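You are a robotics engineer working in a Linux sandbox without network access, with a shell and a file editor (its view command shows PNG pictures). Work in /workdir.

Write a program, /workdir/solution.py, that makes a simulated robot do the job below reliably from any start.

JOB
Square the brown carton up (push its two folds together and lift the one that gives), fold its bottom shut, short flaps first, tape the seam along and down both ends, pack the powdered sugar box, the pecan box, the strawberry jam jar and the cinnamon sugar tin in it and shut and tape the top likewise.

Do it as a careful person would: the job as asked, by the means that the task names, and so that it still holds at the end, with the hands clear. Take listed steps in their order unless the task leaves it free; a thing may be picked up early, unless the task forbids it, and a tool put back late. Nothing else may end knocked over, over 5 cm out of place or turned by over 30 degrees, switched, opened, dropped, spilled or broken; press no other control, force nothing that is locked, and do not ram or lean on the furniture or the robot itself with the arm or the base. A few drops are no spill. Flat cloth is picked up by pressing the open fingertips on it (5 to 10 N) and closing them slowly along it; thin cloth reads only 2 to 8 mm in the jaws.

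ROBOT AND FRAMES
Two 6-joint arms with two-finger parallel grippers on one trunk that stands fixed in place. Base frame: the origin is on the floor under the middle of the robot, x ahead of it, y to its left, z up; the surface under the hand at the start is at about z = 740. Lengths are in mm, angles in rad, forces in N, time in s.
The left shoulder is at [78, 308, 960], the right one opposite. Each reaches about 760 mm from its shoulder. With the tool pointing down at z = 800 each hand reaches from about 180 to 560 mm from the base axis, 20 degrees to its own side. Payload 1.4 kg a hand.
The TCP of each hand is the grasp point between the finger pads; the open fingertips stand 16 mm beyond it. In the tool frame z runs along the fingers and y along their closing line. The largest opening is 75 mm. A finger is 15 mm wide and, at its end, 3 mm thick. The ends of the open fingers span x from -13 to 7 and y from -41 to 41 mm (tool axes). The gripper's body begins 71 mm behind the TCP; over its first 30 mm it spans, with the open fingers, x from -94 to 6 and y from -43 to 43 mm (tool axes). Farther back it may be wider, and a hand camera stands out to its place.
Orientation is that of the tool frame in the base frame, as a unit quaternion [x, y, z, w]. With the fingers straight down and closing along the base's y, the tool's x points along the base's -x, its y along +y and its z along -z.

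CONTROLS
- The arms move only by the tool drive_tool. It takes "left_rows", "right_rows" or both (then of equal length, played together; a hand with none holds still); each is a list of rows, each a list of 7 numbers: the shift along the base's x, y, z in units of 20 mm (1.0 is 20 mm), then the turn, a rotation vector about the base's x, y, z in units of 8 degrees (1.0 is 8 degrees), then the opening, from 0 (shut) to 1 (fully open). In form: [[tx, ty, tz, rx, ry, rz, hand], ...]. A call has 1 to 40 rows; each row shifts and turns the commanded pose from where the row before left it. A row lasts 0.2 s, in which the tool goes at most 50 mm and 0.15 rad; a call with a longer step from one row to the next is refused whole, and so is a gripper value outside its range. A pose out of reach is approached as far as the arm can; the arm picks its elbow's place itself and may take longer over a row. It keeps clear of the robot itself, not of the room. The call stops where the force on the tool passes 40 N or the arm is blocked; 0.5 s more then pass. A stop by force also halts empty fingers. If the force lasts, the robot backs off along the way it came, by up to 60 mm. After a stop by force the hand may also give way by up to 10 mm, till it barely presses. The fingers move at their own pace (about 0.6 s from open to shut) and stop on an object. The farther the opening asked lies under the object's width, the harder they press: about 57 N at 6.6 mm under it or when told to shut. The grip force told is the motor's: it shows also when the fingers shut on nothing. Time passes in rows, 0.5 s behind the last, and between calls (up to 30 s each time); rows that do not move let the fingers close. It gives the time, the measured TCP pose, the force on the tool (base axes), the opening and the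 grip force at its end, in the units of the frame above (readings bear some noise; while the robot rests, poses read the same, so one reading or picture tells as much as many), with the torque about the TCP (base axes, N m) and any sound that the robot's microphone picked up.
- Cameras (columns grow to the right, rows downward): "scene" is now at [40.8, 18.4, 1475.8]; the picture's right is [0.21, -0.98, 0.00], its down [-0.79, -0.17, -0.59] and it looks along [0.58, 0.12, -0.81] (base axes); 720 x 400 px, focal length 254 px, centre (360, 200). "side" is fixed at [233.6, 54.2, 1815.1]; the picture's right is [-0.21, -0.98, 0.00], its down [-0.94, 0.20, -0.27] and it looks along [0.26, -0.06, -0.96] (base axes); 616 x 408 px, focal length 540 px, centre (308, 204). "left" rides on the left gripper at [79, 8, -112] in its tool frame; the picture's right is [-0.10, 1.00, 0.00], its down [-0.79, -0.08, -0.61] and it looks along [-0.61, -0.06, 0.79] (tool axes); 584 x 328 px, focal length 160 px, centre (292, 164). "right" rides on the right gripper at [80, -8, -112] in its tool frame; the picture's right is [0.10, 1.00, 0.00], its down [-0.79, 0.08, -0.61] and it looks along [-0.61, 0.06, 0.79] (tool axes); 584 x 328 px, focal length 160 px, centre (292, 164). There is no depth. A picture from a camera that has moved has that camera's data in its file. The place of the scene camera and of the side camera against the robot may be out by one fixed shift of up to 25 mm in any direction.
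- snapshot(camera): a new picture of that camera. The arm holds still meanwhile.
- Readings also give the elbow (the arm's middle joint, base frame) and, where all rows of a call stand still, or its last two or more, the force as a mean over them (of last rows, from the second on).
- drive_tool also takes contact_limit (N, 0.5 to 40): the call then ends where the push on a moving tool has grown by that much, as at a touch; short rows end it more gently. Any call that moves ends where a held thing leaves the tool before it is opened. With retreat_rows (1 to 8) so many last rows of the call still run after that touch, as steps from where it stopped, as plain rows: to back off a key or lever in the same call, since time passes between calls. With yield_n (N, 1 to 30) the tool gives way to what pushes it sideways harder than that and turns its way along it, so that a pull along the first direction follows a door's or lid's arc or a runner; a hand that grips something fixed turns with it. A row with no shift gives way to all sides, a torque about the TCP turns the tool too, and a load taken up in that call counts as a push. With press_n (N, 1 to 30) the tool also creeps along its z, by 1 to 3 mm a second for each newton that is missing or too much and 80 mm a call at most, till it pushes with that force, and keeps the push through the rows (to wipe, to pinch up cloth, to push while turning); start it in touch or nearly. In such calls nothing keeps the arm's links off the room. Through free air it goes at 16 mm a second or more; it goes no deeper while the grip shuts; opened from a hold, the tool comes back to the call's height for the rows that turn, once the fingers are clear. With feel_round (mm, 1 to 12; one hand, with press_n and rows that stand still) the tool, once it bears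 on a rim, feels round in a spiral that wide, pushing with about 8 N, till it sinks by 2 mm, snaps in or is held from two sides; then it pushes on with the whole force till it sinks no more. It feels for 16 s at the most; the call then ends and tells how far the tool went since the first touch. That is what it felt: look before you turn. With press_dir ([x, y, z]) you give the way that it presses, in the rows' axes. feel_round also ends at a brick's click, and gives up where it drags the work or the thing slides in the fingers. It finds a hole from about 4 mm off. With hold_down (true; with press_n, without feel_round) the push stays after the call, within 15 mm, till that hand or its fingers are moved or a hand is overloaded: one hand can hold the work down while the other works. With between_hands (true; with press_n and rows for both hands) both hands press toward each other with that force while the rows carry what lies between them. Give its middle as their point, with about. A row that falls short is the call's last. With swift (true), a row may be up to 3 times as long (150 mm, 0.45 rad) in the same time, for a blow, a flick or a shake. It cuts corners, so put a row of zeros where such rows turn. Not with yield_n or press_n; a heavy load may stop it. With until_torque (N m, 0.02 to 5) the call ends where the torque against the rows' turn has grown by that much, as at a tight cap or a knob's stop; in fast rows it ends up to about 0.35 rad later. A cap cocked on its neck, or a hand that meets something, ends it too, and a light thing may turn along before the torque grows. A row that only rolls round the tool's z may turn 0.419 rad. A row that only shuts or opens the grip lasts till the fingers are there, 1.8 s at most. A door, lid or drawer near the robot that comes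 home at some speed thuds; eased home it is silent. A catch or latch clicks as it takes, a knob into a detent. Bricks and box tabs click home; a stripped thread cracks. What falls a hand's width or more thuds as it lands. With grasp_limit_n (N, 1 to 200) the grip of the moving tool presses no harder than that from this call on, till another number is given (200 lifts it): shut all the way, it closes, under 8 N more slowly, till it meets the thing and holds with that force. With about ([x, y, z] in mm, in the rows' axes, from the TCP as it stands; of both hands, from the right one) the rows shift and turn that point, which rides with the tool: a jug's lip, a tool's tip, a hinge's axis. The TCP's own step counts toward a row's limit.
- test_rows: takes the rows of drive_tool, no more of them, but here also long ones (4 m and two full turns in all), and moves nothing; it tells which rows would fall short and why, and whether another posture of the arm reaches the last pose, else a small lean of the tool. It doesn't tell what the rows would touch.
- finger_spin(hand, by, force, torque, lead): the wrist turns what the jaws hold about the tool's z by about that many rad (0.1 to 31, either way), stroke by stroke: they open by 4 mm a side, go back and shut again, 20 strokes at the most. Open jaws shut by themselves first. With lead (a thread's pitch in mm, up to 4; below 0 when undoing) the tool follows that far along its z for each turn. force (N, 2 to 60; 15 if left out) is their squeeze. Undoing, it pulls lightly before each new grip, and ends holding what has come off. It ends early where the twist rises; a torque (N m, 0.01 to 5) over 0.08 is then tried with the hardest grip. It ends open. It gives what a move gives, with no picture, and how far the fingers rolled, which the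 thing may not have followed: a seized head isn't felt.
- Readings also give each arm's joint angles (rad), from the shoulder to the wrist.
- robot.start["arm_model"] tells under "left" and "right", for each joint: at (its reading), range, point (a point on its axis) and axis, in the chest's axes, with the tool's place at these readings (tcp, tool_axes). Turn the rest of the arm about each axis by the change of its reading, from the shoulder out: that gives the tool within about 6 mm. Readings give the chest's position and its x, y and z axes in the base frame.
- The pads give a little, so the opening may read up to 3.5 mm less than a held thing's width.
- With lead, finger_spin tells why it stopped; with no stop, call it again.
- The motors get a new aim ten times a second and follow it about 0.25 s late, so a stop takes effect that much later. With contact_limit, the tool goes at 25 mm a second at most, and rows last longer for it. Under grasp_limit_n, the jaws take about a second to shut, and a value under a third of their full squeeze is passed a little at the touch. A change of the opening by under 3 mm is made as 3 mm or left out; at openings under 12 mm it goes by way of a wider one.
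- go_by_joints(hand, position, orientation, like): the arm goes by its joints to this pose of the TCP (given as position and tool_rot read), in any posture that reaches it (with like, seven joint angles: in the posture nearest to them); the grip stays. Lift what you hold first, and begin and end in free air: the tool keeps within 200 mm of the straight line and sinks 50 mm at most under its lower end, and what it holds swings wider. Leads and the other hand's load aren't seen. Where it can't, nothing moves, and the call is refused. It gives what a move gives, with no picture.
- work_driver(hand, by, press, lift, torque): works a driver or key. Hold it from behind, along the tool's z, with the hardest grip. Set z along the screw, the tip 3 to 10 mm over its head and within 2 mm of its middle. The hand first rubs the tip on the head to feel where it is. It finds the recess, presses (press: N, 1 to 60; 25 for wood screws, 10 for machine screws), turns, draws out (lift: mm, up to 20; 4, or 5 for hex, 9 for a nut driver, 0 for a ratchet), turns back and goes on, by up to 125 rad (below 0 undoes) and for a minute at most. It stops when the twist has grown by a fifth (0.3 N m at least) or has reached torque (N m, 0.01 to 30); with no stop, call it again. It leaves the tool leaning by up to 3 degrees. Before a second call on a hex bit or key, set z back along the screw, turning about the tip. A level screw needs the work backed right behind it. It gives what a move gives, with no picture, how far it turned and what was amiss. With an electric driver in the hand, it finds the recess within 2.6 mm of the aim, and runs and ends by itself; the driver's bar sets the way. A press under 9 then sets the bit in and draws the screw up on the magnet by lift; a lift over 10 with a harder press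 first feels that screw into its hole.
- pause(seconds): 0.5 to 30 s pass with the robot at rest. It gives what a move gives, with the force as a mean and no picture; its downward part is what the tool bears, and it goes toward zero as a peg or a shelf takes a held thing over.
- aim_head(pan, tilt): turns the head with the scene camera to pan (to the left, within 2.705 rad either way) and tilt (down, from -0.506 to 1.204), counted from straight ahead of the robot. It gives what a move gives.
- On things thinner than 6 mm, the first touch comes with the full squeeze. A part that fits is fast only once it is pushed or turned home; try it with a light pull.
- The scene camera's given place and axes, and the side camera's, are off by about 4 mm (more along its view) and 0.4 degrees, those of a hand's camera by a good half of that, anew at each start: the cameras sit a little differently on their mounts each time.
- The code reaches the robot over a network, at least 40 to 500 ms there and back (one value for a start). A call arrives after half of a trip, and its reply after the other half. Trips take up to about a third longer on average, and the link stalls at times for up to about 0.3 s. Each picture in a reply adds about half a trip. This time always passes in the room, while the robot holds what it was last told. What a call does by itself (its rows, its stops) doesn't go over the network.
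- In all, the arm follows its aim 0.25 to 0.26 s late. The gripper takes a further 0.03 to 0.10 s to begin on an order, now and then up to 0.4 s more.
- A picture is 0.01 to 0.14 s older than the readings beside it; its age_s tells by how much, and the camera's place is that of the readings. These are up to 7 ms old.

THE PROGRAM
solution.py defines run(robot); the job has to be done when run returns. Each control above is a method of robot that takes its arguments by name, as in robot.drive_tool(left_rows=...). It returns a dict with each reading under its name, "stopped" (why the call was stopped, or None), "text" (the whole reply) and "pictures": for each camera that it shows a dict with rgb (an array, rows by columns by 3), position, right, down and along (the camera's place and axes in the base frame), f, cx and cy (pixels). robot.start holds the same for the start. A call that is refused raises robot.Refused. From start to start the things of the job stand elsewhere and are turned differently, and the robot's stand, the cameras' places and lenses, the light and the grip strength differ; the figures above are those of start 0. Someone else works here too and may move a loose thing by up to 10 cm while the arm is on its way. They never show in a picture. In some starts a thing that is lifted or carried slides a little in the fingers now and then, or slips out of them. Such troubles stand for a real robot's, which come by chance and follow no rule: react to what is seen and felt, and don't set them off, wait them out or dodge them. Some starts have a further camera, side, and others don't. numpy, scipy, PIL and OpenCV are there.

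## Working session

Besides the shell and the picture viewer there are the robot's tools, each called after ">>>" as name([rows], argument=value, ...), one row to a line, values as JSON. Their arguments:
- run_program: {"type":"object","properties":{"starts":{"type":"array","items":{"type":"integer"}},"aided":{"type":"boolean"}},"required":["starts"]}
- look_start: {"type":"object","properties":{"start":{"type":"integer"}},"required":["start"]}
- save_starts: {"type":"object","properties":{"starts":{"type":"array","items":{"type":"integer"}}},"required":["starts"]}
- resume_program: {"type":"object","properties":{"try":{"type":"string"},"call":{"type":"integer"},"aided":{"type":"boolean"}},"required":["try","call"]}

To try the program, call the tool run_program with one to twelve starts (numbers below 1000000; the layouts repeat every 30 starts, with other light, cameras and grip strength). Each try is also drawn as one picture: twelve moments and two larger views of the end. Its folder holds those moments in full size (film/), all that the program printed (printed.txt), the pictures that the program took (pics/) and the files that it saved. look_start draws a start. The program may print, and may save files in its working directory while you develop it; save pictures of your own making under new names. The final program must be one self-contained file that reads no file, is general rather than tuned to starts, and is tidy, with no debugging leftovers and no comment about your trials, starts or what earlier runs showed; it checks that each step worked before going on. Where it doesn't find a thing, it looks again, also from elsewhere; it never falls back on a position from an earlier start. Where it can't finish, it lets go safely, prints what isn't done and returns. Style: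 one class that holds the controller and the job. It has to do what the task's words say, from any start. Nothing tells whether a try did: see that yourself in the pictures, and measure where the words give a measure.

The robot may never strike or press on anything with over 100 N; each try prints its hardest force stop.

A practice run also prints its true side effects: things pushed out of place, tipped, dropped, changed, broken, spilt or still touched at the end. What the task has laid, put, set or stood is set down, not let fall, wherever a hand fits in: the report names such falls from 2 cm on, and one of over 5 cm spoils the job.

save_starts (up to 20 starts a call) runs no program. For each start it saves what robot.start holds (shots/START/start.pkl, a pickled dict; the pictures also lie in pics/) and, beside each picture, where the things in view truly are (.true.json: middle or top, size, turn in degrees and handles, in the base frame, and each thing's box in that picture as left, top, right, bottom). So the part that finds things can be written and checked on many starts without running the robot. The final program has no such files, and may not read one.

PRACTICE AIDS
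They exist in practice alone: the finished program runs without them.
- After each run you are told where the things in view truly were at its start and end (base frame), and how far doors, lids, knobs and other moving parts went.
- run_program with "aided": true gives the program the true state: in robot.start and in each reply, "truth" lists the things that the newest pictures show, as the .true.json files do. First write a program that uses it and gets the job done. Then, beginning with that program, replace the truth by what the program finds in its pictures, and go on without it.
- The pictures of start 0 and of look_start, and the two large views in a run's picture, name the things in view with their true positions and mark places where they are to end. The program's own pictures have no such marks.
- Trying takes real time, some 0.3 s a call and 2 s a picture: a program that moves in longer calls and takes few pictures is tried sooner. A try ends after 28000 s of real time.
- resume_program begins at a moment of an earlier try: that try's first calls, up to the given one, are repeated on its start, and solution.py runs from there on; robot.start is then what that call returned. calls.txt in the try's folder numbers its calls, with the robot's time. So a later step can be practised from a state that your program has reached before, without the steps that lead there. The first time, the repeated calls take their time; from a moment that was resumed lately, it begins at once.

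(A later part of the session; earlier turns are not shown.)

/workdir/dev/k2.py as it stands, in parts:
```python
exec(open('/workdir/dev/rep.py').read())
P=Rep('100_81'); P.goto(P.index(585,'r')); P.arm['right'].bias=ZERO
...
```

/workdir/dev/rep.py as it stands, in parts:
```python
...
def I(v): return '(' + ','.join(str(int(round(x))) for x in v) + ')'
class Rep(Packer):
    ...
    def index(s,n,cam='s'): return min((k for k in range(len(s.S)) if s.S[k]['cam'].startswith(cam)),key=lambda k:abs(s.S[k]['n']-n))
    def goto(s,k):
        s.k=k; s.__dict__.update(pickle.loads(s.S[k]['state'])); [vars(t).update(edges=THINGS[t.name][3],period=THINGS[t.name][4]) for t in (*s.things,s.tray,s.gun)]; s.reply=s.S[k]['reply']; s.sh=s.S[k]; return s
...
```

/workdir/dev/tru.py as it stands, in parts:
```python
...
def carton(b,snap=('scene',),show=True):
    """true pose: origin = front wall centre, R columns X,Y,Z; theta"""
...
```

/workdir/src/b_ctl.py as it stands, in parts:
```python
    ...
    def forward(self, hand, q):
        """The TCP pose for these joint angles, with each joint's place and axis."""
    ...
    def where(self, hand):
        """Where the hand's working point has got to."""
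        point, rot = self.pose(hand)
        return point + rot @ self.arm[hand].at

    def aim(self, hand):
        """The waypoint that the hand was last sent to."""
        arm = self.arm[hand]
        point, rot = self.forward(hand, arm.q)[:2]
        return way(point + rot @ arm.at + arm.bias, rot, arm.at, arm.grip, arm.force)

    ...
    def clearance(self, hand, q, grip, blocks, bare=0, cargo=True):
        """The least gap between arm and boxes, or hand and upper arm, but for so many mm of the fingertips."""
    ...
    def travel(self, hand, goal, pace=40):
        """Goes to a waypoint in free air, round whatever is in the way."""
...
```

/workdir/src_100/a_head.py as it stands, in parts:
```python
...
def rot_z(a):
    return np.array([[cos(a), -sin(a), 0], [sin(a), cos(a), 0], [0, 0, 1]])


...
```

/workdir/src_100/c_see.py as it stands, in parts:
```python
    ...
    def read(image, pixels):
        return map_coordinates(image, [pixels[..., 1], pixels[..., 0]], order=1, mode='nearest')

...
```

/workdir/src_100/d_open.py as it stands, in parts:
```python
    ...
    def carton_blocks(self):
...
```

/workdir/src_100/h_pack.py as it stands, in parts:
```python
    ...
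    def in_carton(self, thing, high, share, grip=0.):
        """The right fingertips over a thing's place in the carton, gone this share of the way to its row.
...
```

```bash
cd /workdir; grep -n "def carton_blocks" -A16 src/*.py; sed -n '/#622/,/#628/p' runs/100_start81/log.txt | cut -c1-150; sed -n 620,628p runs/100_start81/calls.txt; ls runs/100_start81/film | head -20; cat > dev/k3.py <<'E'
exec(open('/workdir/dev/rep.py').read())
P=Rep('100_81'); P.goto(P.index(624,'s')); print(P.sh['n'], P.where('right'), P.aim('right').point, P.arm['right'].cargo, P.carton)
t=[t for t in P.things if t.held][0]
def play(plan,rest,sq):
    for q,g,f,at in plan['right']:
        p,r=P.forward('right',q)[:2]; print(I(rot_z(P.carton.yaw).T@(p-P.carton.foot)), round(P.clearance('right',q,g,P.carton_blocks())), q.round())
P.play=play
P.travel('right',P.in_carton(t,235,0),25)
E
python3 dev/k3.py
```

```text
src/d_open.py:27:    def carton_blocks(self):
src/d_open.py-28-        carton, axes = self.carton, rot_z(self.carton.yaw)
src/d_open.py-29-        if carton.hinge:
src/d_open.py-30-            top = carton.hinge + 6 + FLAP * max(0, *map(cos, carton.flaps.values()))
src/d_open.py-31-            return [block(carton.foot, axes, (-104, -74, 0), (104, 74, top))]
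src/d_open.py-32-        side, deep = axes @ rot_y(-carton.shear), 4 + 30 * sin(carton.shear)
src/d_open.py-33-        return [block(self.at(-102, 0, 4), side, (0, -127, -deep), (WIDTH, 127, 4)),
src/d_open.py-34-                block(self.at(102, 0, 4), side, (0, -127, -4), (WIDTH, 127, deep)),
src/d_open.py-35-                block(self.at(-102, 0, 4) + side[:, 0] * WIDTH, axes, (0, -127, -deep), (LENGTH, 127, 4))]
src/d_open.py-36-
src/d_open.py-37-    # ------------------------------------------------------------------ squaring up
src/d_open.py-38-
src/d_open.py-39-    def choose_backstop(self):
src/d_open.py-40-        """The left fingertips on the table at the left fold, their edge as high as its crease."""
src/d_open.py-41-        blocks = self.room(carton=False)[1:] + [
src/d_open.py-42-            block(self.carton.foot, rot_z(self.carton.yaw), (-88, -127, 0), (100, 127, 150)),
src/d_open.py-43-            block(ZERO, LEVEL, (0, -900, 600), (1200, 900, TABLE - 10))]
#622 let_go:withdraw r(54,-23,137) e(1,-5,2) F(0,0,-2) w54 tin(44,-24,128) h105,46 | c 442,-230,58 yaw -57 th 92 
== find the carton again 2 (call 623)
  #624 look s66 err(4,3,0,0) n=0/-1 f=-1/-1
== pack the things 8 (call 624)
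#626 stow:3 r(51,-3,188) e(2,-3,-2) F(-2,-1,3) w54 tin(42,-2,178) h154,47 | c 405,-326,58 yaw -82 th 92 
  #631 look s66 r65 r(52,5,188)d(4,5,-1) err(4,3,0,0) 
#633 stow:6 r(49,-23,85) e(0,2,0) F(-1,-1,2) w54 tin(36,-27,77) h55,44 | c 401,-325,58 yaw -81 th 92 
#634 stow:7 r(50,-21,67) e(1,4,7) F(0,-1,-2) w54 tin(38,-27,61) h38,45 | c 401,-325,58 yaw -81 th 92 
#635 stow:8 r(53,-21,62) e(4,4,14) F(1,0,-7) w54 tin(42,-25,58) h38,41 | c 401,-325,58 yaw -81 th 92 
#636 stow:13 r(43,-21,45) e(-6,2,-3) F(0,-1,1) w66 tin(36,-26,47) h12,69 | c 393,-325,58 yaw -80 th 92   >>the right forearm leant on something, up to
#637 stow:14 r(46,-5,212) e(-3,-5,-3) F(1,0,0) w66 tin(37,-39,35) h7,56 | c 393,-325,58 yaw -80 th 92 
== fold the short top flaps 0 (call 637)
#640 take_ends:3 l(-132,1,77) e(-3,1,-2) F(1,0,-1) w0 r(128,-4,78) e(-1,-4,-1) F(-1,0,0) w75 | c 393,-325,58 yaw -80 th 92 
  #647 look s62 l67 r67 l(-127,24,77)d(-2,6,-3) r(136,11,83)d(3,4,0) err(4,3,0,0) 
  #654 look s61 l68 r66 l(-128,-2,76)d(2,-1,-3) r(124,-2,76)d(1,2,1) err(5,3,0,0) 
#656 take_ends:5 l(-108,5,77) e(-4,5,-2) F(-2,-2,2) w0 r(112,-3,76) e(8,-3,-3) F(-3,1,-2) w75 | c 393,-324,58 yaw -80 th 92 
#657 take_ends:6 l(-106,4,80) e(-2,4,1) F(1,-2,2) w0 r(109,-3,76) e(5,-3,-3) F(-7,1,-1) w74 | c 393,-324,58 yaw -79 th 92 
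#658 centre_open:11 l(-104,1,79) e(0,1,0) F(5,0,-1) w0 r(112,-4,76) e(8,-4,-3) F(-7,1,-1) w74 | c 428,-225,58 yaw -60 th 92 
#659 leave_ends:1 l(-106,2,77) e(-2,2,-2) F(0,0,0) w0 r(115,-4,76) e(12,-4,-3) F(-3,1,-1) w75 | c 428,-225,58 yaw -60 th 92 
#660 leave_ends:2 l(-139,-38,133) e(1,2,3) F(-2,-1,1) w0 r(136,-44,127) e(-3,-4,-3) F(0,0,1) w75 | c 428,-225,58 yaw -60 th 92 
  #663 look s62 err(5,3,0,0) 
  #668 look s62 r60 r(116,-32,204)d(-2,0,1) err(5,3,0,-1) 
#669 fold_short:4 r(122,-34,175) e(4,-4,7) F(1,1,-5) w75 | c 428,-225,58 yaw -60 th 92 
#670 fold_short:6 r(90,-33,170) e(2,-3,8) F(-1,0,-7) w74 | c 428,-225,58 yaw -60 th 92 lT=23
#671 fold_short:6 r(49,-34,128) e(-8,-4,-11) F(-3,-1,-1) w74 | c 426,-225,58 yaw -60 th 92 lT=77
#672 fold_short:6 r(48,-38,104) e(2,-8,-4) F(-1,0,1) w75 | c 426,-225,58 yaw -60 th 92 lT=102
#673 fold_short:11 r(67,-36,75) e(-5,-6,14) F(1,1,-4) w42 | c 426,-224,58 yaw -60 th 92 lT=133
#674 fold_short:12 r(47,-38,80) e(-4,-8,-6) F(0,0,6) w53 | c 426,-223,58 yaw -60 th 92 lT=125
#675 fold_short:13 r(55,-35,203) e(-2,-5,-2) F(0,0,1) w75 | c 426,-223,58 yaw -60 th 92 lT=74
  #677 look s60 r61 r(62,-36,201)d(3,-4,-2) err(5,3,0,0) r=79/74
== fold the short top flaps 1 (call 677)
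  #684 look s54 r61 r(-121,-47,195)d(1,-8,-5) err(4,3,0,-1) 
  #688 look s53 r55 r(-121,-31,203)d(-2,-2,2) err(5,2,0,-1) 
#690 fold_short:4 r(-122,-34,166) e(-4,-4,-2) F(1,-1,2) w75 | c 426,-223,58 yaw -60 th 92 lT=74
#691 fold_short:6 r(-96,-36,160) e(-8,-6,-2) F(4,-1,1) w74 | c 425,-223,58 yaw -60 th 92 lT=74 rT=22
#692 fold_short:6 r(-62,-37,132) e(-5,-6,-7) F(4,-1,-1) w74 | c 425,-223,58 yaw -60 th 92 lT=74 rT=62
#693 fold_short:6 r(-57,-35,104) e(-11,-5,-4) F(2,0,0) w75 | c 425,-224,58 yaw -60 th 92 lT=74 rT=103
#694 fold_short:11 r(-70,-32,61) e(3,-2,0) F(-1,0,2) w33 | c 425,-225,58 yaw -61 th 92 lT=74 rT=149
#695 fold_short:12 r(-48,-35,85) e(2,-5,-2) F(-1,0,1) w54 | c 425,-225,58 yaw -61 th 92 lT=74 rT=120
#696 fold_short:13 r(-60,-34,201) e(-4,-4,-3) F(1,-1,4) w75 | c 426,-224,58 yaw -61 th 92 lT=74 rT=79
  #698 look s62 r58 r(-61,-32,203)d(1,1,2) err(5,2,0,-1) l=75/79
== fold the long top flaps 0 (call 698)
  #707 look s61 l77 r60 l(-147,73,166)d(-1,0,2) r(1,-40,194)d(0,-3,1) err(5,3,0,-1) 
#709 pinch_long:4 l(-88,74,163) e(-3,2,-2) F(4,0,-1) w44 | c 426,-224,58 yaw -61 th 92 lT=74 rT=79
#710 pinch_flap:1 l(-87,74,163) e(-2,2,-2) F(3,0,-1) w2 | c 426,-224,58 yaw -61 th 92 lT=74 rT=79
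#711 fold_far:4 r(-3,-41,103) e(-3,-6,-6) F(0,-1,3) w75 | c 426,-224,58 yaw -61 th 92 lT=102 rT=104
#712 roll_long:5 l(-86,50,158) e(-1,3,-1) F(0,-1,-4) w3 | c 426,-225,58 yaw -61 th 92 bT=26 lT=104 rT=106
#713 roll_long:5 l(-86,38,149) e(-1,2,-1) F(0,0,-4) w2 | c 426,-224,58 yaw -61 th 92 bT=44 lT=104 rT=106
#714 fold_far:6 r(-1,-40,203) e(-1,-5,-1) F(0,0,3) w75 | c 426,-224,58 yaw -61 th 92 bT=44 lT=84 rT=88
#715 roll_long:5 l(-86,24,126) e(-1,2,-1) F(0,0,-4) w2 | c 425,-225,58 yaw -62 th 92 bT=73 lT=88 rT=89
  #716 look s53 err(7,4,0,-1) l=82/89 r=75/88
#718 fold_far:10 r(66,18,134) e(-4,-2,5) F(1,1,-7) w0 | c 425,-225,58 yaw -62 th 92 bT=76 lT=88 rT=89
#719 leave_long:1 l(-88,26,133) e(-3,4,1) F(6,1,-2) w16 | c 426,-226,58 yaw -62 th 92 bT=76 lT=88 rT=90
#720 leave_long:2 l(-139,23,134) e(1,0,2) F(0,0,0) w16 | c 424,-223,58 yaw -61 th 92 bT=84 lT=89 rT=90
#721 fold_far:15 r(65,16,119) e(-5,-4,4) F(1,1,-12) w0 | c 424,-223,58 yaw -61 th 92 bT=90 lT=90 rT=90
  #727 look s49 l67 l(-144,-65,167)d(-1,0,0) err(6,3,0,-1) l=82/90 r=79/90
#729 pinch_long:4 l(-87,-69,165) e(-2,2,0) F(4,0,-1) w44 | c 424,-223,58 yaw -61 th 92 bT=90 lT=90 rT=90
#730 pinch_flap:1 l(-87,-70,165) e(-2,2,0) F(3,0,-1) w2 | c 424,-223,57 yaw -61 th 92 bT=90 lT=90 rT=90
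#731 roll_long:5 l(-88,-40,154) e(-3,2,-2) F(3,-1,-5) w2 | c 424,-223,57 yaw -61 th 92 bT=90 fT=33 lT=90 rT=90
#732 roll_long:5 l(-89,-21,124) e(-4,1,-3) F(4,-1,-4) w2 | c 424,-223,57 yaw -61 th 92 bT=90 fT=73 lT=90 rT=90
#733 fold_near:4 r(54,20,142) e(-6,-4,-9) F(0,-2,4) w52 | c 423,-224,57 yaw -62 th 92 bT=85 fT=74 lT=89 rT=90
#734 fold_near:5 r(62,-6,130) e(-8,-6,3) F(2,1,-12) w52 | c 423,-224,57 yaw -62 th 92 bT=88 fT=76 lT=89 rT=90
#735 leave_long:1 l(-88,-23,129) e(-3,0,-3) F(4,-1,-1) w16 | c 423,-224,57 yaw -62 th 92 bT=89 fT=78 lT=90 rT=90
#736 leave_long:2 l(-141,-21,131) e(-1,1,-1) F(2,0,0) w16 | c 416,-207,57 yaw -60 th 92 bT=88 fT=90 lT=90 rT=90
#737 fold_near:7 r(47,-2,117) e(-23,-2,2) F(4,0,-17) w52 | c 416,-207,57 yaw -60 th 92 bT=88 fT=90 lT=90 rT=90
#738 fold_near:8 l(-92,2,161) e(-2,2,1) F(1,0,-1) w30 | c 417,-207,57 yaw -59 th 92 bT=88 fT=90 lT=90 rT=90
#739 fold_longs:11 l(-62,5,137) e(-2,5,0) F(2,0,-2) w30 | c 417,-207,57 yaw -59 th 92 bT=88
  #741 look s58 l59 l(-44,5,135)d(-2,0,-1) err(3,2,0,0) 
#742 fold_longs:15 l(-60,3,116) e(0,3,1) F(1,0,-1) w30 | c 417,-207,57 yaw -59 th 92 bT=88
#743 fold_longs:16 l(-65,2,110) e(-5,2,-5) F(1,0,-10) w30 r(67,0,123) e(-3,0,8) F(1,0,-3) w52 | c 417,-207,57 yaw -59 th 92 
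#744 fold_longs:17 r(123,-2,165) e(-2,-2,-5) F(-1,-2,3) w52 | c 417,-207,57 yaw -59 th 92 
  #745 look s62 err(3,3,0,0) 
   tape scene {} .
  #750 look_at tape  r78/70 d(4,0,6) (-7,-13,0)
#751 take_gun:8 r(368,-217,64) e(-4,-2,-5) F(0,0,1) w75 | c 417,-208,57 yaw -60 th 92 
  #755 look_at tape  r79/69 d(0,0,0) (-8,-13,0)
#756 take_gun:11 r(376,-217,30) e(0,-1,1) F(-1,0,0) w75 | c 417,-208,57 yaw -60 th 92 
#757 take_gun:14 r(376,-217,30) e(0,-1,1) F(-1,0,0) w22 | c 417,-208,57 yaw -60 th 92 
#758 take_gun:21 r(359,-219,46) e(-2,0,2) F(0,0,0) w22 R(398,-16,41) | c 417,-208,57 yaw -60 th 92 
  #760 hold (0,1,0) (0,-2,0)
  #765 look s59 r(85,-8,18)d(-4,-3,-4) R(81,-6,22) err(3,3,0,0) 
#767 roll_seam:6 r(89,-2,4) e(-6,-6,-7) F(0,-1,-5) w22 R(85,0,10) | c 417,-208,57 yaw -60 th 92   >>heard: rip
  #768 look s58 r(91,-3,5)d(2,-1,1) R(85,0,10) err(3,3,0,0) 
#769 roll_seam:9 r(49,1,7) e(-8,-5,-4) F(-1,0,-7) w22 R(44,2,10) | c 417,-208,57 yaw -60 th 92   >>heard: rip, rip
  #770 look s55 r(48,0,6)d(0,-1,-1) R(44,2,10) err(3,3,0,0) 
#771 roll_seam:10 r(13,1,7) e(-7,-5,-4) F(-1,0,-6) w22 R(10,3,10) | c 417,-208,57 yaw -60 th 92   >>heard: rip
#772 roll_seam:11 r(123,2,59) e(-2,0,-1) F(0,-1,0) w22 R(116,9,62) | c 417,-208,57 yaw -60 th 92   >>heard: snap
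  #773 look s64 R(116,9,62) err(3,3,0,0) 
   tape scene {} ##
#774 let_go:shut_flaps l(-123,2,172) e(2,2,3) F(1,0,-1) w30 R(116,9,62) | c 417,-208,57 yaw -60 th 92 
  #775 look s61 R(115,8,62) err(3,3,0,0) n=90/90 f=90/90
== tape the top 0 (call 775)
  #777 hold (0,1,0) (0,-2,0)
  #784 look s59 l70 r(137,-7,-28)d(-3,-2,-3) l(-146,1,87)d(-3,0,-1) R(133,-4,-26) err(4,3,0,-1) 
#786 roll_end:4 l(-115,3,85) e(-4,3,-2) F(6,0,-4) w0 r(123,-2,-20) e(2,-2,-2) F(-1,0,-1) w22 R(121,-1,-18) | c 417,-208,57 yaw -60 th 92 
  #787 look s58 r(124,-4,-20)d(1,-2,0) R(121,-1,-18) err(4,3,0,-1) 
#788 roll_end:5 l(-113,2,78) e(-8,2,-9) F(4,0,-2) w0 r(118,3,-19) e(3,0,-1) F(-1,1,-2) w22 R(115,5,-18) | c 417,-208,57 yaw -60 th 92 
#789 roll_end:6 l(-111,2,80) e(-7,2,-7) F(11,0,-3) w0 r(109,2,-20) e(-6,-1,-2) F(-6,0,-1) w22 R(116,4,-19) | c 417,-208,57 yaw -60 th 92   >>heard: ri
  #790 look s56 r(113,-1,-18)d(4,-2,2) R(116,3,-19) err(4,2,0,0) 
#791 roll_end:8 r(117,3,-34) e(2,0,0) F(-7,0,-3) w22 R(113,8,-33) | c 418,-209,57 yaw -61 th 92   >>heard: rip
  #792 look s55 r(114,4,-34)d(-1,0,-1) R(113,8,-33) err(4,2,0,-1) 
#793 roll_end:11 r(116,3,-49) e(1,2,1) F(-6,-1,0) w22 R(114,6,-48) | c 419,-209,57 yaw -61 th 92   >>heard: rip
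#794 roll_end:12 l(-118,1,88) e(1,1,1) F(-1,0,1) w0 r(132,-1,-42) e(-3,-1,0) F(0,-1,0) w22 R(123,7,-41) | c 419,-209,57 yaw -61 th 92 
#795 roll_end:14 l(-163,1,89) e(1,1,2) F(0,0,0) w0 r(124,-2,61) e(-1,-3,1) F(0,1,-3) w22 R(119,4,60) | c 419,-209,57 yaw -61 th 92   >>heard: snap
  #796 look s61 R(119,4,60) err(4,2,0,-1) 
   tape scene {} #
  #798 hold (1,0,0) (0,-3,-1)
  #803 look s58 r(80,-7,22)d(-4,-6,-5) R(75,-4,25) err(3,2,0,0) 
#805 roll_seam:6 r(84,-4,5) e(0,-8,-6) F(-1,2,-9) w22 R(79,-1,10) | c 419,-209,57 yaw -61 th 92   >>heard: rip
  #806 look s58 r(84,-3,5)d(-1,2,0) R(79,-1,10) err(3,2,0,0) 
#807 roll_seam:9 r(25,-1,7) e(-10,-6,-4) F(-1,1,-8) w22 R(20,-2,10) | c 419,-209,57 yaw -61 th 92   >>heard: rip, rip
  #808 look s57 r(23,-3,6)d(0,-2,-1) R(20,-2,10) err(4,2,0,-1) 
#809 roll_seam:10 r(-24,0,7) e(-9,-8,-4) F(-1,0,-6) w22 R(-26,-1,10) | c 419,-209,57 yaw -61 th 92   >>heard: rip, rip
#810 roll_seam:11 r(123,2,59) e(-2,-2,-1) F(0,-1,0) w22 R(118,8,64) | c 419,-209,57 yaw -61 th 92   >>heard: snap
  #811 look s59 R(118,8,64) err(4,2,0,-1) 
   tape scene {} ##
#813 set_gun:5 r(370,-213,-77) e(2,-4,1) F(0,2,-2) w22 R(437,-17,-69) | c 419,-209,57 yaw -61 th 92 
#816 set_gun:7 r(370,-209,-86) e(1,0,2) F(0,0,0) w22 R(438,-15,-78) | c 419,-209,57 yaw -61 th 92 
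#817 set_gun:10 r(370,-210,28) e(1,-1,-1) F(0,0,1) w22 | c 419,-209,57 yaw -61 th 92 
#818 set_gun:11 r(366,-210,29) e(-2,-1,0) F(0,0,1) w75 | c 419,-209,57 yaw -61 th 92 
#819 set_gun:12 r(353,-212,138) e(-4,0,-1) F(0,0,1) w75 | c 419,-209,57 yaw -61 th 92 
== tape the top 1 (call 819)
  #823 look s59 r62 r(198,53,92)d(1,2,-2) err(4,2,0,-1) 
   tape scene {} ....########
   tape scene {'end': -1} ...
   tape right {'end': 1} ###
  #832 look s53 l68 r65 l(-37,98,88)d(4,-2,-2) r(4,-106,84)d(2,-7,-1) err(4,2,0,0) 
#834 bring_to_spot:8 l(-43,81,89) e(-1,7,0) F(1,-1,0) w0 r(1,-81,79) e(1,-7,-2) F(-1,0,1) w0 | c 427,-205,57 yaw -59 th 92 
#835 bring_to_spot:9 l(-43,78,90) e(-1,4,1) F(2,-4,-1) w0 r(1,-79,80) e(1,-5,-1) F(-2,4,0) w0 | c 427,-205,57 yaw -59 th 92 
#836 bring_to_spot:10 l(-66,-25,77) e(-10,12,-12) F(10,0,-3) w0 r(94,-3,79) e(2,-7,-2) F(-5,-1,2) w0 | c 443,-205,57 yaw -150 th 92 
  #837 look s48 err(2,-5,-1,1) 
#838 bring_to_spot:19 l(-70,67,77) e(10,11,-12) F(0,-9,-2) w0 r(-40,-91,80) e(-2,1,-1) F(-2,4,3) w0 | c 431,-218,57 yaw -147 th 92 
  #839 look s44 err(2,-5,-1,1) 
#840 bring_to_spot:19 l(-50,72,78) e(5,9,-11) F(0,-8,-2) w0 r(-33,-87,80) e(0,2,-1) F(-2,4,3) w0 | c 428,-222,57 yaw -147 th 92 
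#841 let_go:bring_to_spot l(-52,113,89) e(1,-1,1) F(0,1,1) w0 r(-64,-116,130) e(-3,4,-1) F(0,0,1) w0 | c 427,-222,57 yaw -147 th 92 
  #842 look s56 err(2,-5,-1,1) 
  #851 look s58 l65 r66 l(-135,-32,91)d(-3,5,-1) r(136,1,82)d(6,3,1) err(-1,4,0,0) 
#853 bring_to_spot:8 l(-114,-43,90) e(-10,-1,1) F(1,1,0) w0 r(112,-1,80) e(8,-1,-1) F(-3,0,-4) w0 | c 434,-219,57 yaw -147 th 92 
#854 bring_to_spot:9 l(-112,-43,89) e(-8,-1,0) F(5,2,-1) w0 r(111,-1,81) e(7,-1,0) F(-7,-1,-5) w0 | c 434,-219,57 yaw -147 th 92 
#855 bring_to_spot:10 l(24,-112,80) e(-7,-8,-9) F(1,9,-3) w0 r(7,108,80) e(5,1,-1) F(0,-5,2) w0 | c 446,-201,57 yaw -61 th 92 
  #856 look s56 err(5,3,0,-1) 
#857 bring_to_spot:19 l(-90,-89,78) e(-9,4,-11) F(7,1,-1) w0 r(123,-42,80) e(-2,1,-1) F(-4,-2,2) w0 | c 427,-218,57 yaw -56 th 92 
  #858 look s58 err(5,2,0,-1) 
#859 bring_to_spot:19 l(-100,-47,78) e(-10,1,-11) F(8,0,-1) w0 r(119,-35,81) e(-3,5,0) F(-3,-2,3) w0 | c 424,-223,57 yaw -57 th 92 
#860 let_go:bring_to_spot l(-140,-56,89) e(1,0,1) F(-3,0,2) w0 r(147,-64,130) e(-4,-3,-1) F(0,0,2) w0 | c 424,-223,57 yaw -57 th 92 
  #861 look s57 err(4,2,0,-1) 
  #864 look_at tape  r80/74 d(2,0,1) (-9,-13,-1)
#865 take_gun:8 r(338,-232,70) e(-2,-2,1) F(0,1,-1) w74 | c 424,-223,57 yaw -57 th 92 
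  #869 look_at tape  r80/72 d(5,-3,-1) (-8,-12,0)
#870 take_gun:11 r(346,-229,31) e(0,-2,2) F(0,0,0) w74 | c 424,-223,57 yaw -57 th 92 
#871 take_gun:14 r(347,-229,31) e(1,-1,2) F(0,0,-1) w22 | c 424,-223,57 yaw -57 th 92 
#872 take_gun:21 r(329,-231,48) e(-2,-1,4) F(0,1,-1) w22 R(377,-27,42) | c 424,-223,57 yaw -57 th 92 
  #874 hold (0,0,1) (0,-3,0)
  #878 look s55 l68 r(144,-3,-20)d(-1,-2,-1) l(-149,0,89)d(-6,0,2) R(141,0,-18) err(4,2,0,1) 
#880 roll_end:4 l(-113,2,86) e(-2,2,-1) F(2,0,-1) w0 r(119,-2,-20) e(-3,-2,-2) F(0,0,-1) w22 R(115,1,-20) | c 424,-223,57 yaw -57 th 92 
  #881 look s50 r(116,-3,-21)d(-1,-1,-1) R(115,1,-20) err(7,3,0,-1) 
#882 roll_end:5 l(-113,2,79) e(-9,2,-8) F(6,0,-3) w0 r(116,2,-20) e(1,0,-2) F(0,0,0) w22 R(115,5,-19) | c 424,-223,57 yaw -57 th 92 
#883 roll_end:6 l(-109,3,83) e(-5,3,-4) F(11,0,-3) w0 r(108,0,-21) e(-6,-1,-3) F(-6,-1,0) w22 R(114,6,-19) | c 426,-224,57 yaw -58 th 92   >>heard: ri
  #884 look s54 r(112,1,-20)d(2,-1,2) R(114,6,-19) err(4,2,0,0) 
#885 roll_end:8 r(116,2,-35) e(1,0,-1) F(-6,0,-2) w22 R(115,6,-33) | c 427,-225,57 yaw -59 th 92   >>heard: rip
  #886 look s54 r(115,2,-34)d(1,-1,0) R(115,6,-33) err(4,2,0,0) 
#887 roll_end:11 r(117,2,-51) e(2,1,-1) F(-6,-1,-1) w22 R(114,5,-50) | c 428,-224,57 yaw -59 th 92   >>heard: rip
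#888 roll_end:12 l(-118,1,89) e(1,1,2) F(-1,0,1) w0 r(132,-1,-43) e(-3,-1,-1) F(0,-1,0) w22 R(121,7,-42) | c 428,-224,57 yaw -60 th 92 
#889 roll_end:14 l(-163,1,90) e(1,1,3) F(0,0,1) w0 r(123,-2,61) e(-2,-2,1) F(0,1,-2) w22 R(117,2,59) | c 428,-224,57 yaw -60 th 92   >>heard: snap
  #890 look s59 R(117,2,59) err(3,2,0,-1) 
   tape scene {} .
  #891 hold (0,1,1) (0,-4,0)
  #895 look s58 r(92,1,31)d(-3,0,-3) R(87,4,34) err(3,2,0,-1) 
#897 roll_seam:6 r(95,0,5) e(0,-4,-6) F(0,-1,-5) w22 R(90,3,10) | c 428,-224,57 yaw -60 th 92   >>heard: rip
  #898 look s57 r(95,1,6)d(0,2,0) R(90,3,10) err(3,2,0,0) 
#899 roll_seam:9 r(30,-3,8) e(-10,-6,-3) F(-1,0,-6) w22 R(27,-1,10) | c 428,-224,57 yaw -60 th 92   >>heard: rip, rip
  #900 look s54 r(29,-5,7)d(-1,-2,-1) R(27,-1,10) err(3,2,0,-1) 
#901 roll_seam:10 r(-23,3,8) e(-8,-4,-3) F(0,-2,-4) w22 R(-25,4,10) | c 428,-224,57 yaw -60 th 92   >>heard: rip, rip
#902 roll_seam:11 r(123,2,60) e(-2,-1,0) F(0,-1,1) w22 R(118,10,64) | c 428,-224,57 yaw -60 th 92   >>heard: snap
  #903 look s58 R(119,10,63) err(3,2,0,-1) 
   tape scene {} ##
#905 set_gun:5 r(345,-220,-76) e(-1,-3,1) F(0,1,-1) w22 R(413,-22,-68) | c 428,-224,57 yaw -60 th 92 
#908 set_gun:7 r(352,-215,-82) e(6,1,6) F(0,0,0) w22 R(420,-17,-71) | c 428,-224,57 yaw -60 th 92 
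#909 set_gun:10 r(351,-218,30) e(4,-2,0) F(-1,0,2) w22 | c 428,-224,57 yaw -60 th 92 
#910 set_gun:11 r(347,-218,29) e(0,-2,0) F(0,0,2) w75 | c 428,-224,57 yaw -60 th 92 
#911 set_gun:12 r(331,-220,139) e(-4,-1,0) F(-1,-1,3) w75 | c 428,-224,57 yaw -60 th 92 
== tape the top 2 (call 911)
  #915 look s59 r56 r(199,58,93)d(0,4,-2) err(3,1,0,0) 
   tape scene {} ############
   tape scene {'end': -1} ###
   tape right {'end': 1} ###
== put the tape gun back 0 (call 915)
  #919 look_at tape  r66/59 d(9,-1,-1) (-7,-9,-1)
#920 take_gun:8 r(343,-230,67) e(-4,0,-2) F(-1,-1,2) w75 | c 429,-224,57 yaw -60 th 92 
  #924 look_at tape  r69/63 d(3,-3,6) (-6,-8,-1)
#925 take_gun:11 r(356,-227,35) e(5,0,6) F(-1,0,0) w75 | c 429,-224,57 yaw -60 th 92 
#926 take_gun:14 r(358,-226,35) e(7,1,6) F(-1,0,0) w22 | c 429,-224,57 yaw -60 th 92 
#927 take_gun:21 r(353,-223,-45) e(6,5,10) F(-1,-1,-1) w22 R(398,-9,-54) | c 429,-224,57 yaw -60 th 92 
#928 set_gun:5 r(300,-260,-76) e(-1,0,2) F(-1,0,-1) w22 R(421,-81,-82) | c 429,-224,57 yaw -60 th 92 
#932 set_gun:7 r(313,-259,-79) e(10,0,9) F(0,1,-2) w22 R(433,-80,-82) | c 429,-224,57 yaw -60 th 92 
#933 set_gun:10 r(313,-260,36) e(11,0,7) F(0,0,-2) w22 | c 429,-224,57 yaw -60 th 92 
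#934 set_gun:11 r(304,-264,31) e(2,-4,2) F(0,1,0) w75 | c 429,-224,57 yaw -60 th 92 
#935 set_gun:12 r(288,-267,139) e(-2,-4,0) F(-2,0,3) w75 | c 428,-224,57 yaw -60 th 92 
  #939 look_at tape  r76/46 d(4,-3,2) (-5,-11,-1)
620 1234.0 s drive_tool
621 1235.8 s drive_tool
622 1238.6 s drive_tool
623 1243.9 s drive_tool
624 1244.1 s snapshot
625 1252.7 s drive_tool
626 1254.8 s drive_tool
627 1255.9 s drive_tool
628 1257.2 s drive_tool
00_0s.png
01_610s.png
02_945s.png
03_1302s.png
04_1428s.png
05_1547s.png
06_1595s.png
07_1663s.png
08_1700s.png
09_1747s.png
10_1775s.png
11_1861s.png
624 [ 325. -438.  988.] [ 330. -440.  990.] [(array([-8.,  0., 24.]), array([[-1.,  1.,  0.],
       [ 1.,  1.,  0.],
       [-0.,  0., -1.]]), array([28., 28., 20.]))] namespace(foot=array([ 448., -233.,  740.]), yaw=np.float64(-57.94810471626193), shear=np.float64(91.73392687511007), hinge=109.0, flaps={'left': np.float64(2.996158175586774), 'right': np.float64(0.7542885994641493), 'near': np.float64(0.5702928342734555), 'far': np.float64(-0.3183805902232385)}, under={'left': 90, 'right': 90, 'near': 90, 'far': 90}, taped=np.False_)
(113,-206,253) 91 [-26.  -2. 103.  58.   2. -11.]
(112,-201,256) 89 [-25.  -2. 103.  58.   2. -15.]
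(112,-196,260) 87 [-23.  -2. 102.  58.   1. -19.]
(112,-191,263) 85 [-22.  -2. 102.  59.   1. -23.]
(111,-186,267) 83 [-20.  -2. 101.  59.   0. -27.]
(111,-180,270) 81 [-18.  -2. 101.  59.  -0. -31.]
(110,-174,274) 79 [-17.  -2. 100.  59.  -1. -35.]
(110,-168,279) 78 [-15.  -2. 100.  59.  -1. -39.]
(109,-161,283) 77 [-14.  -2.  99.  59.  -2. -42.]
(108,-154,287) 76 [-12.  -2.  99.  59.  -2. -46.]
(106,-148,292) 76 [-11.  -3.  98.  60.  -2. -50.]
(105,-140,296) 76 [ -9.  -3.  98.  60.  -3. -54.]
(103,-133,301) 77 [ -7.  -3.  97.  60.  -3. -58.]
(102,-124,298) 70 [ -6.  -2.  97.  60.  -4. -62.]
(100,-114,295) 64 [ -4.  -0.  96.  60.  -4. -66.]
(98,-105,291) 58 [ -3.   1.  96.  60.  -5. -70.]
(96,-95,288) 52 [ -1.   2.  96.  59.  -5. -74.]
(93,-85,284) 46 [  0.   3.  96.  59.  -6. -78.]
(89,-75,281) 40 [  2.   4.  95.  59.  -6. -82.]
(85,-65,277) 35 [  4.   5.  95.  59.  -7. -85.]
(80,-54,273) 31 [  5.   7.  95.  59.  -7. -89.]
(75,-44,269) 27 [  7.   8.  94.  59.  -8. -93.]
(69,-34,265) 24 [  8.   9.  94.  59.  -8. -97.]
(63,-23,260) 20 [  10.   10.   94.   59.   -8. -101.]
(56,-13,256) 16 [  11.   11.   93.   59.   -9. -105.]
(48,-3,251) 12 [  13.   12.   93.   58.   -9. -109.]
```

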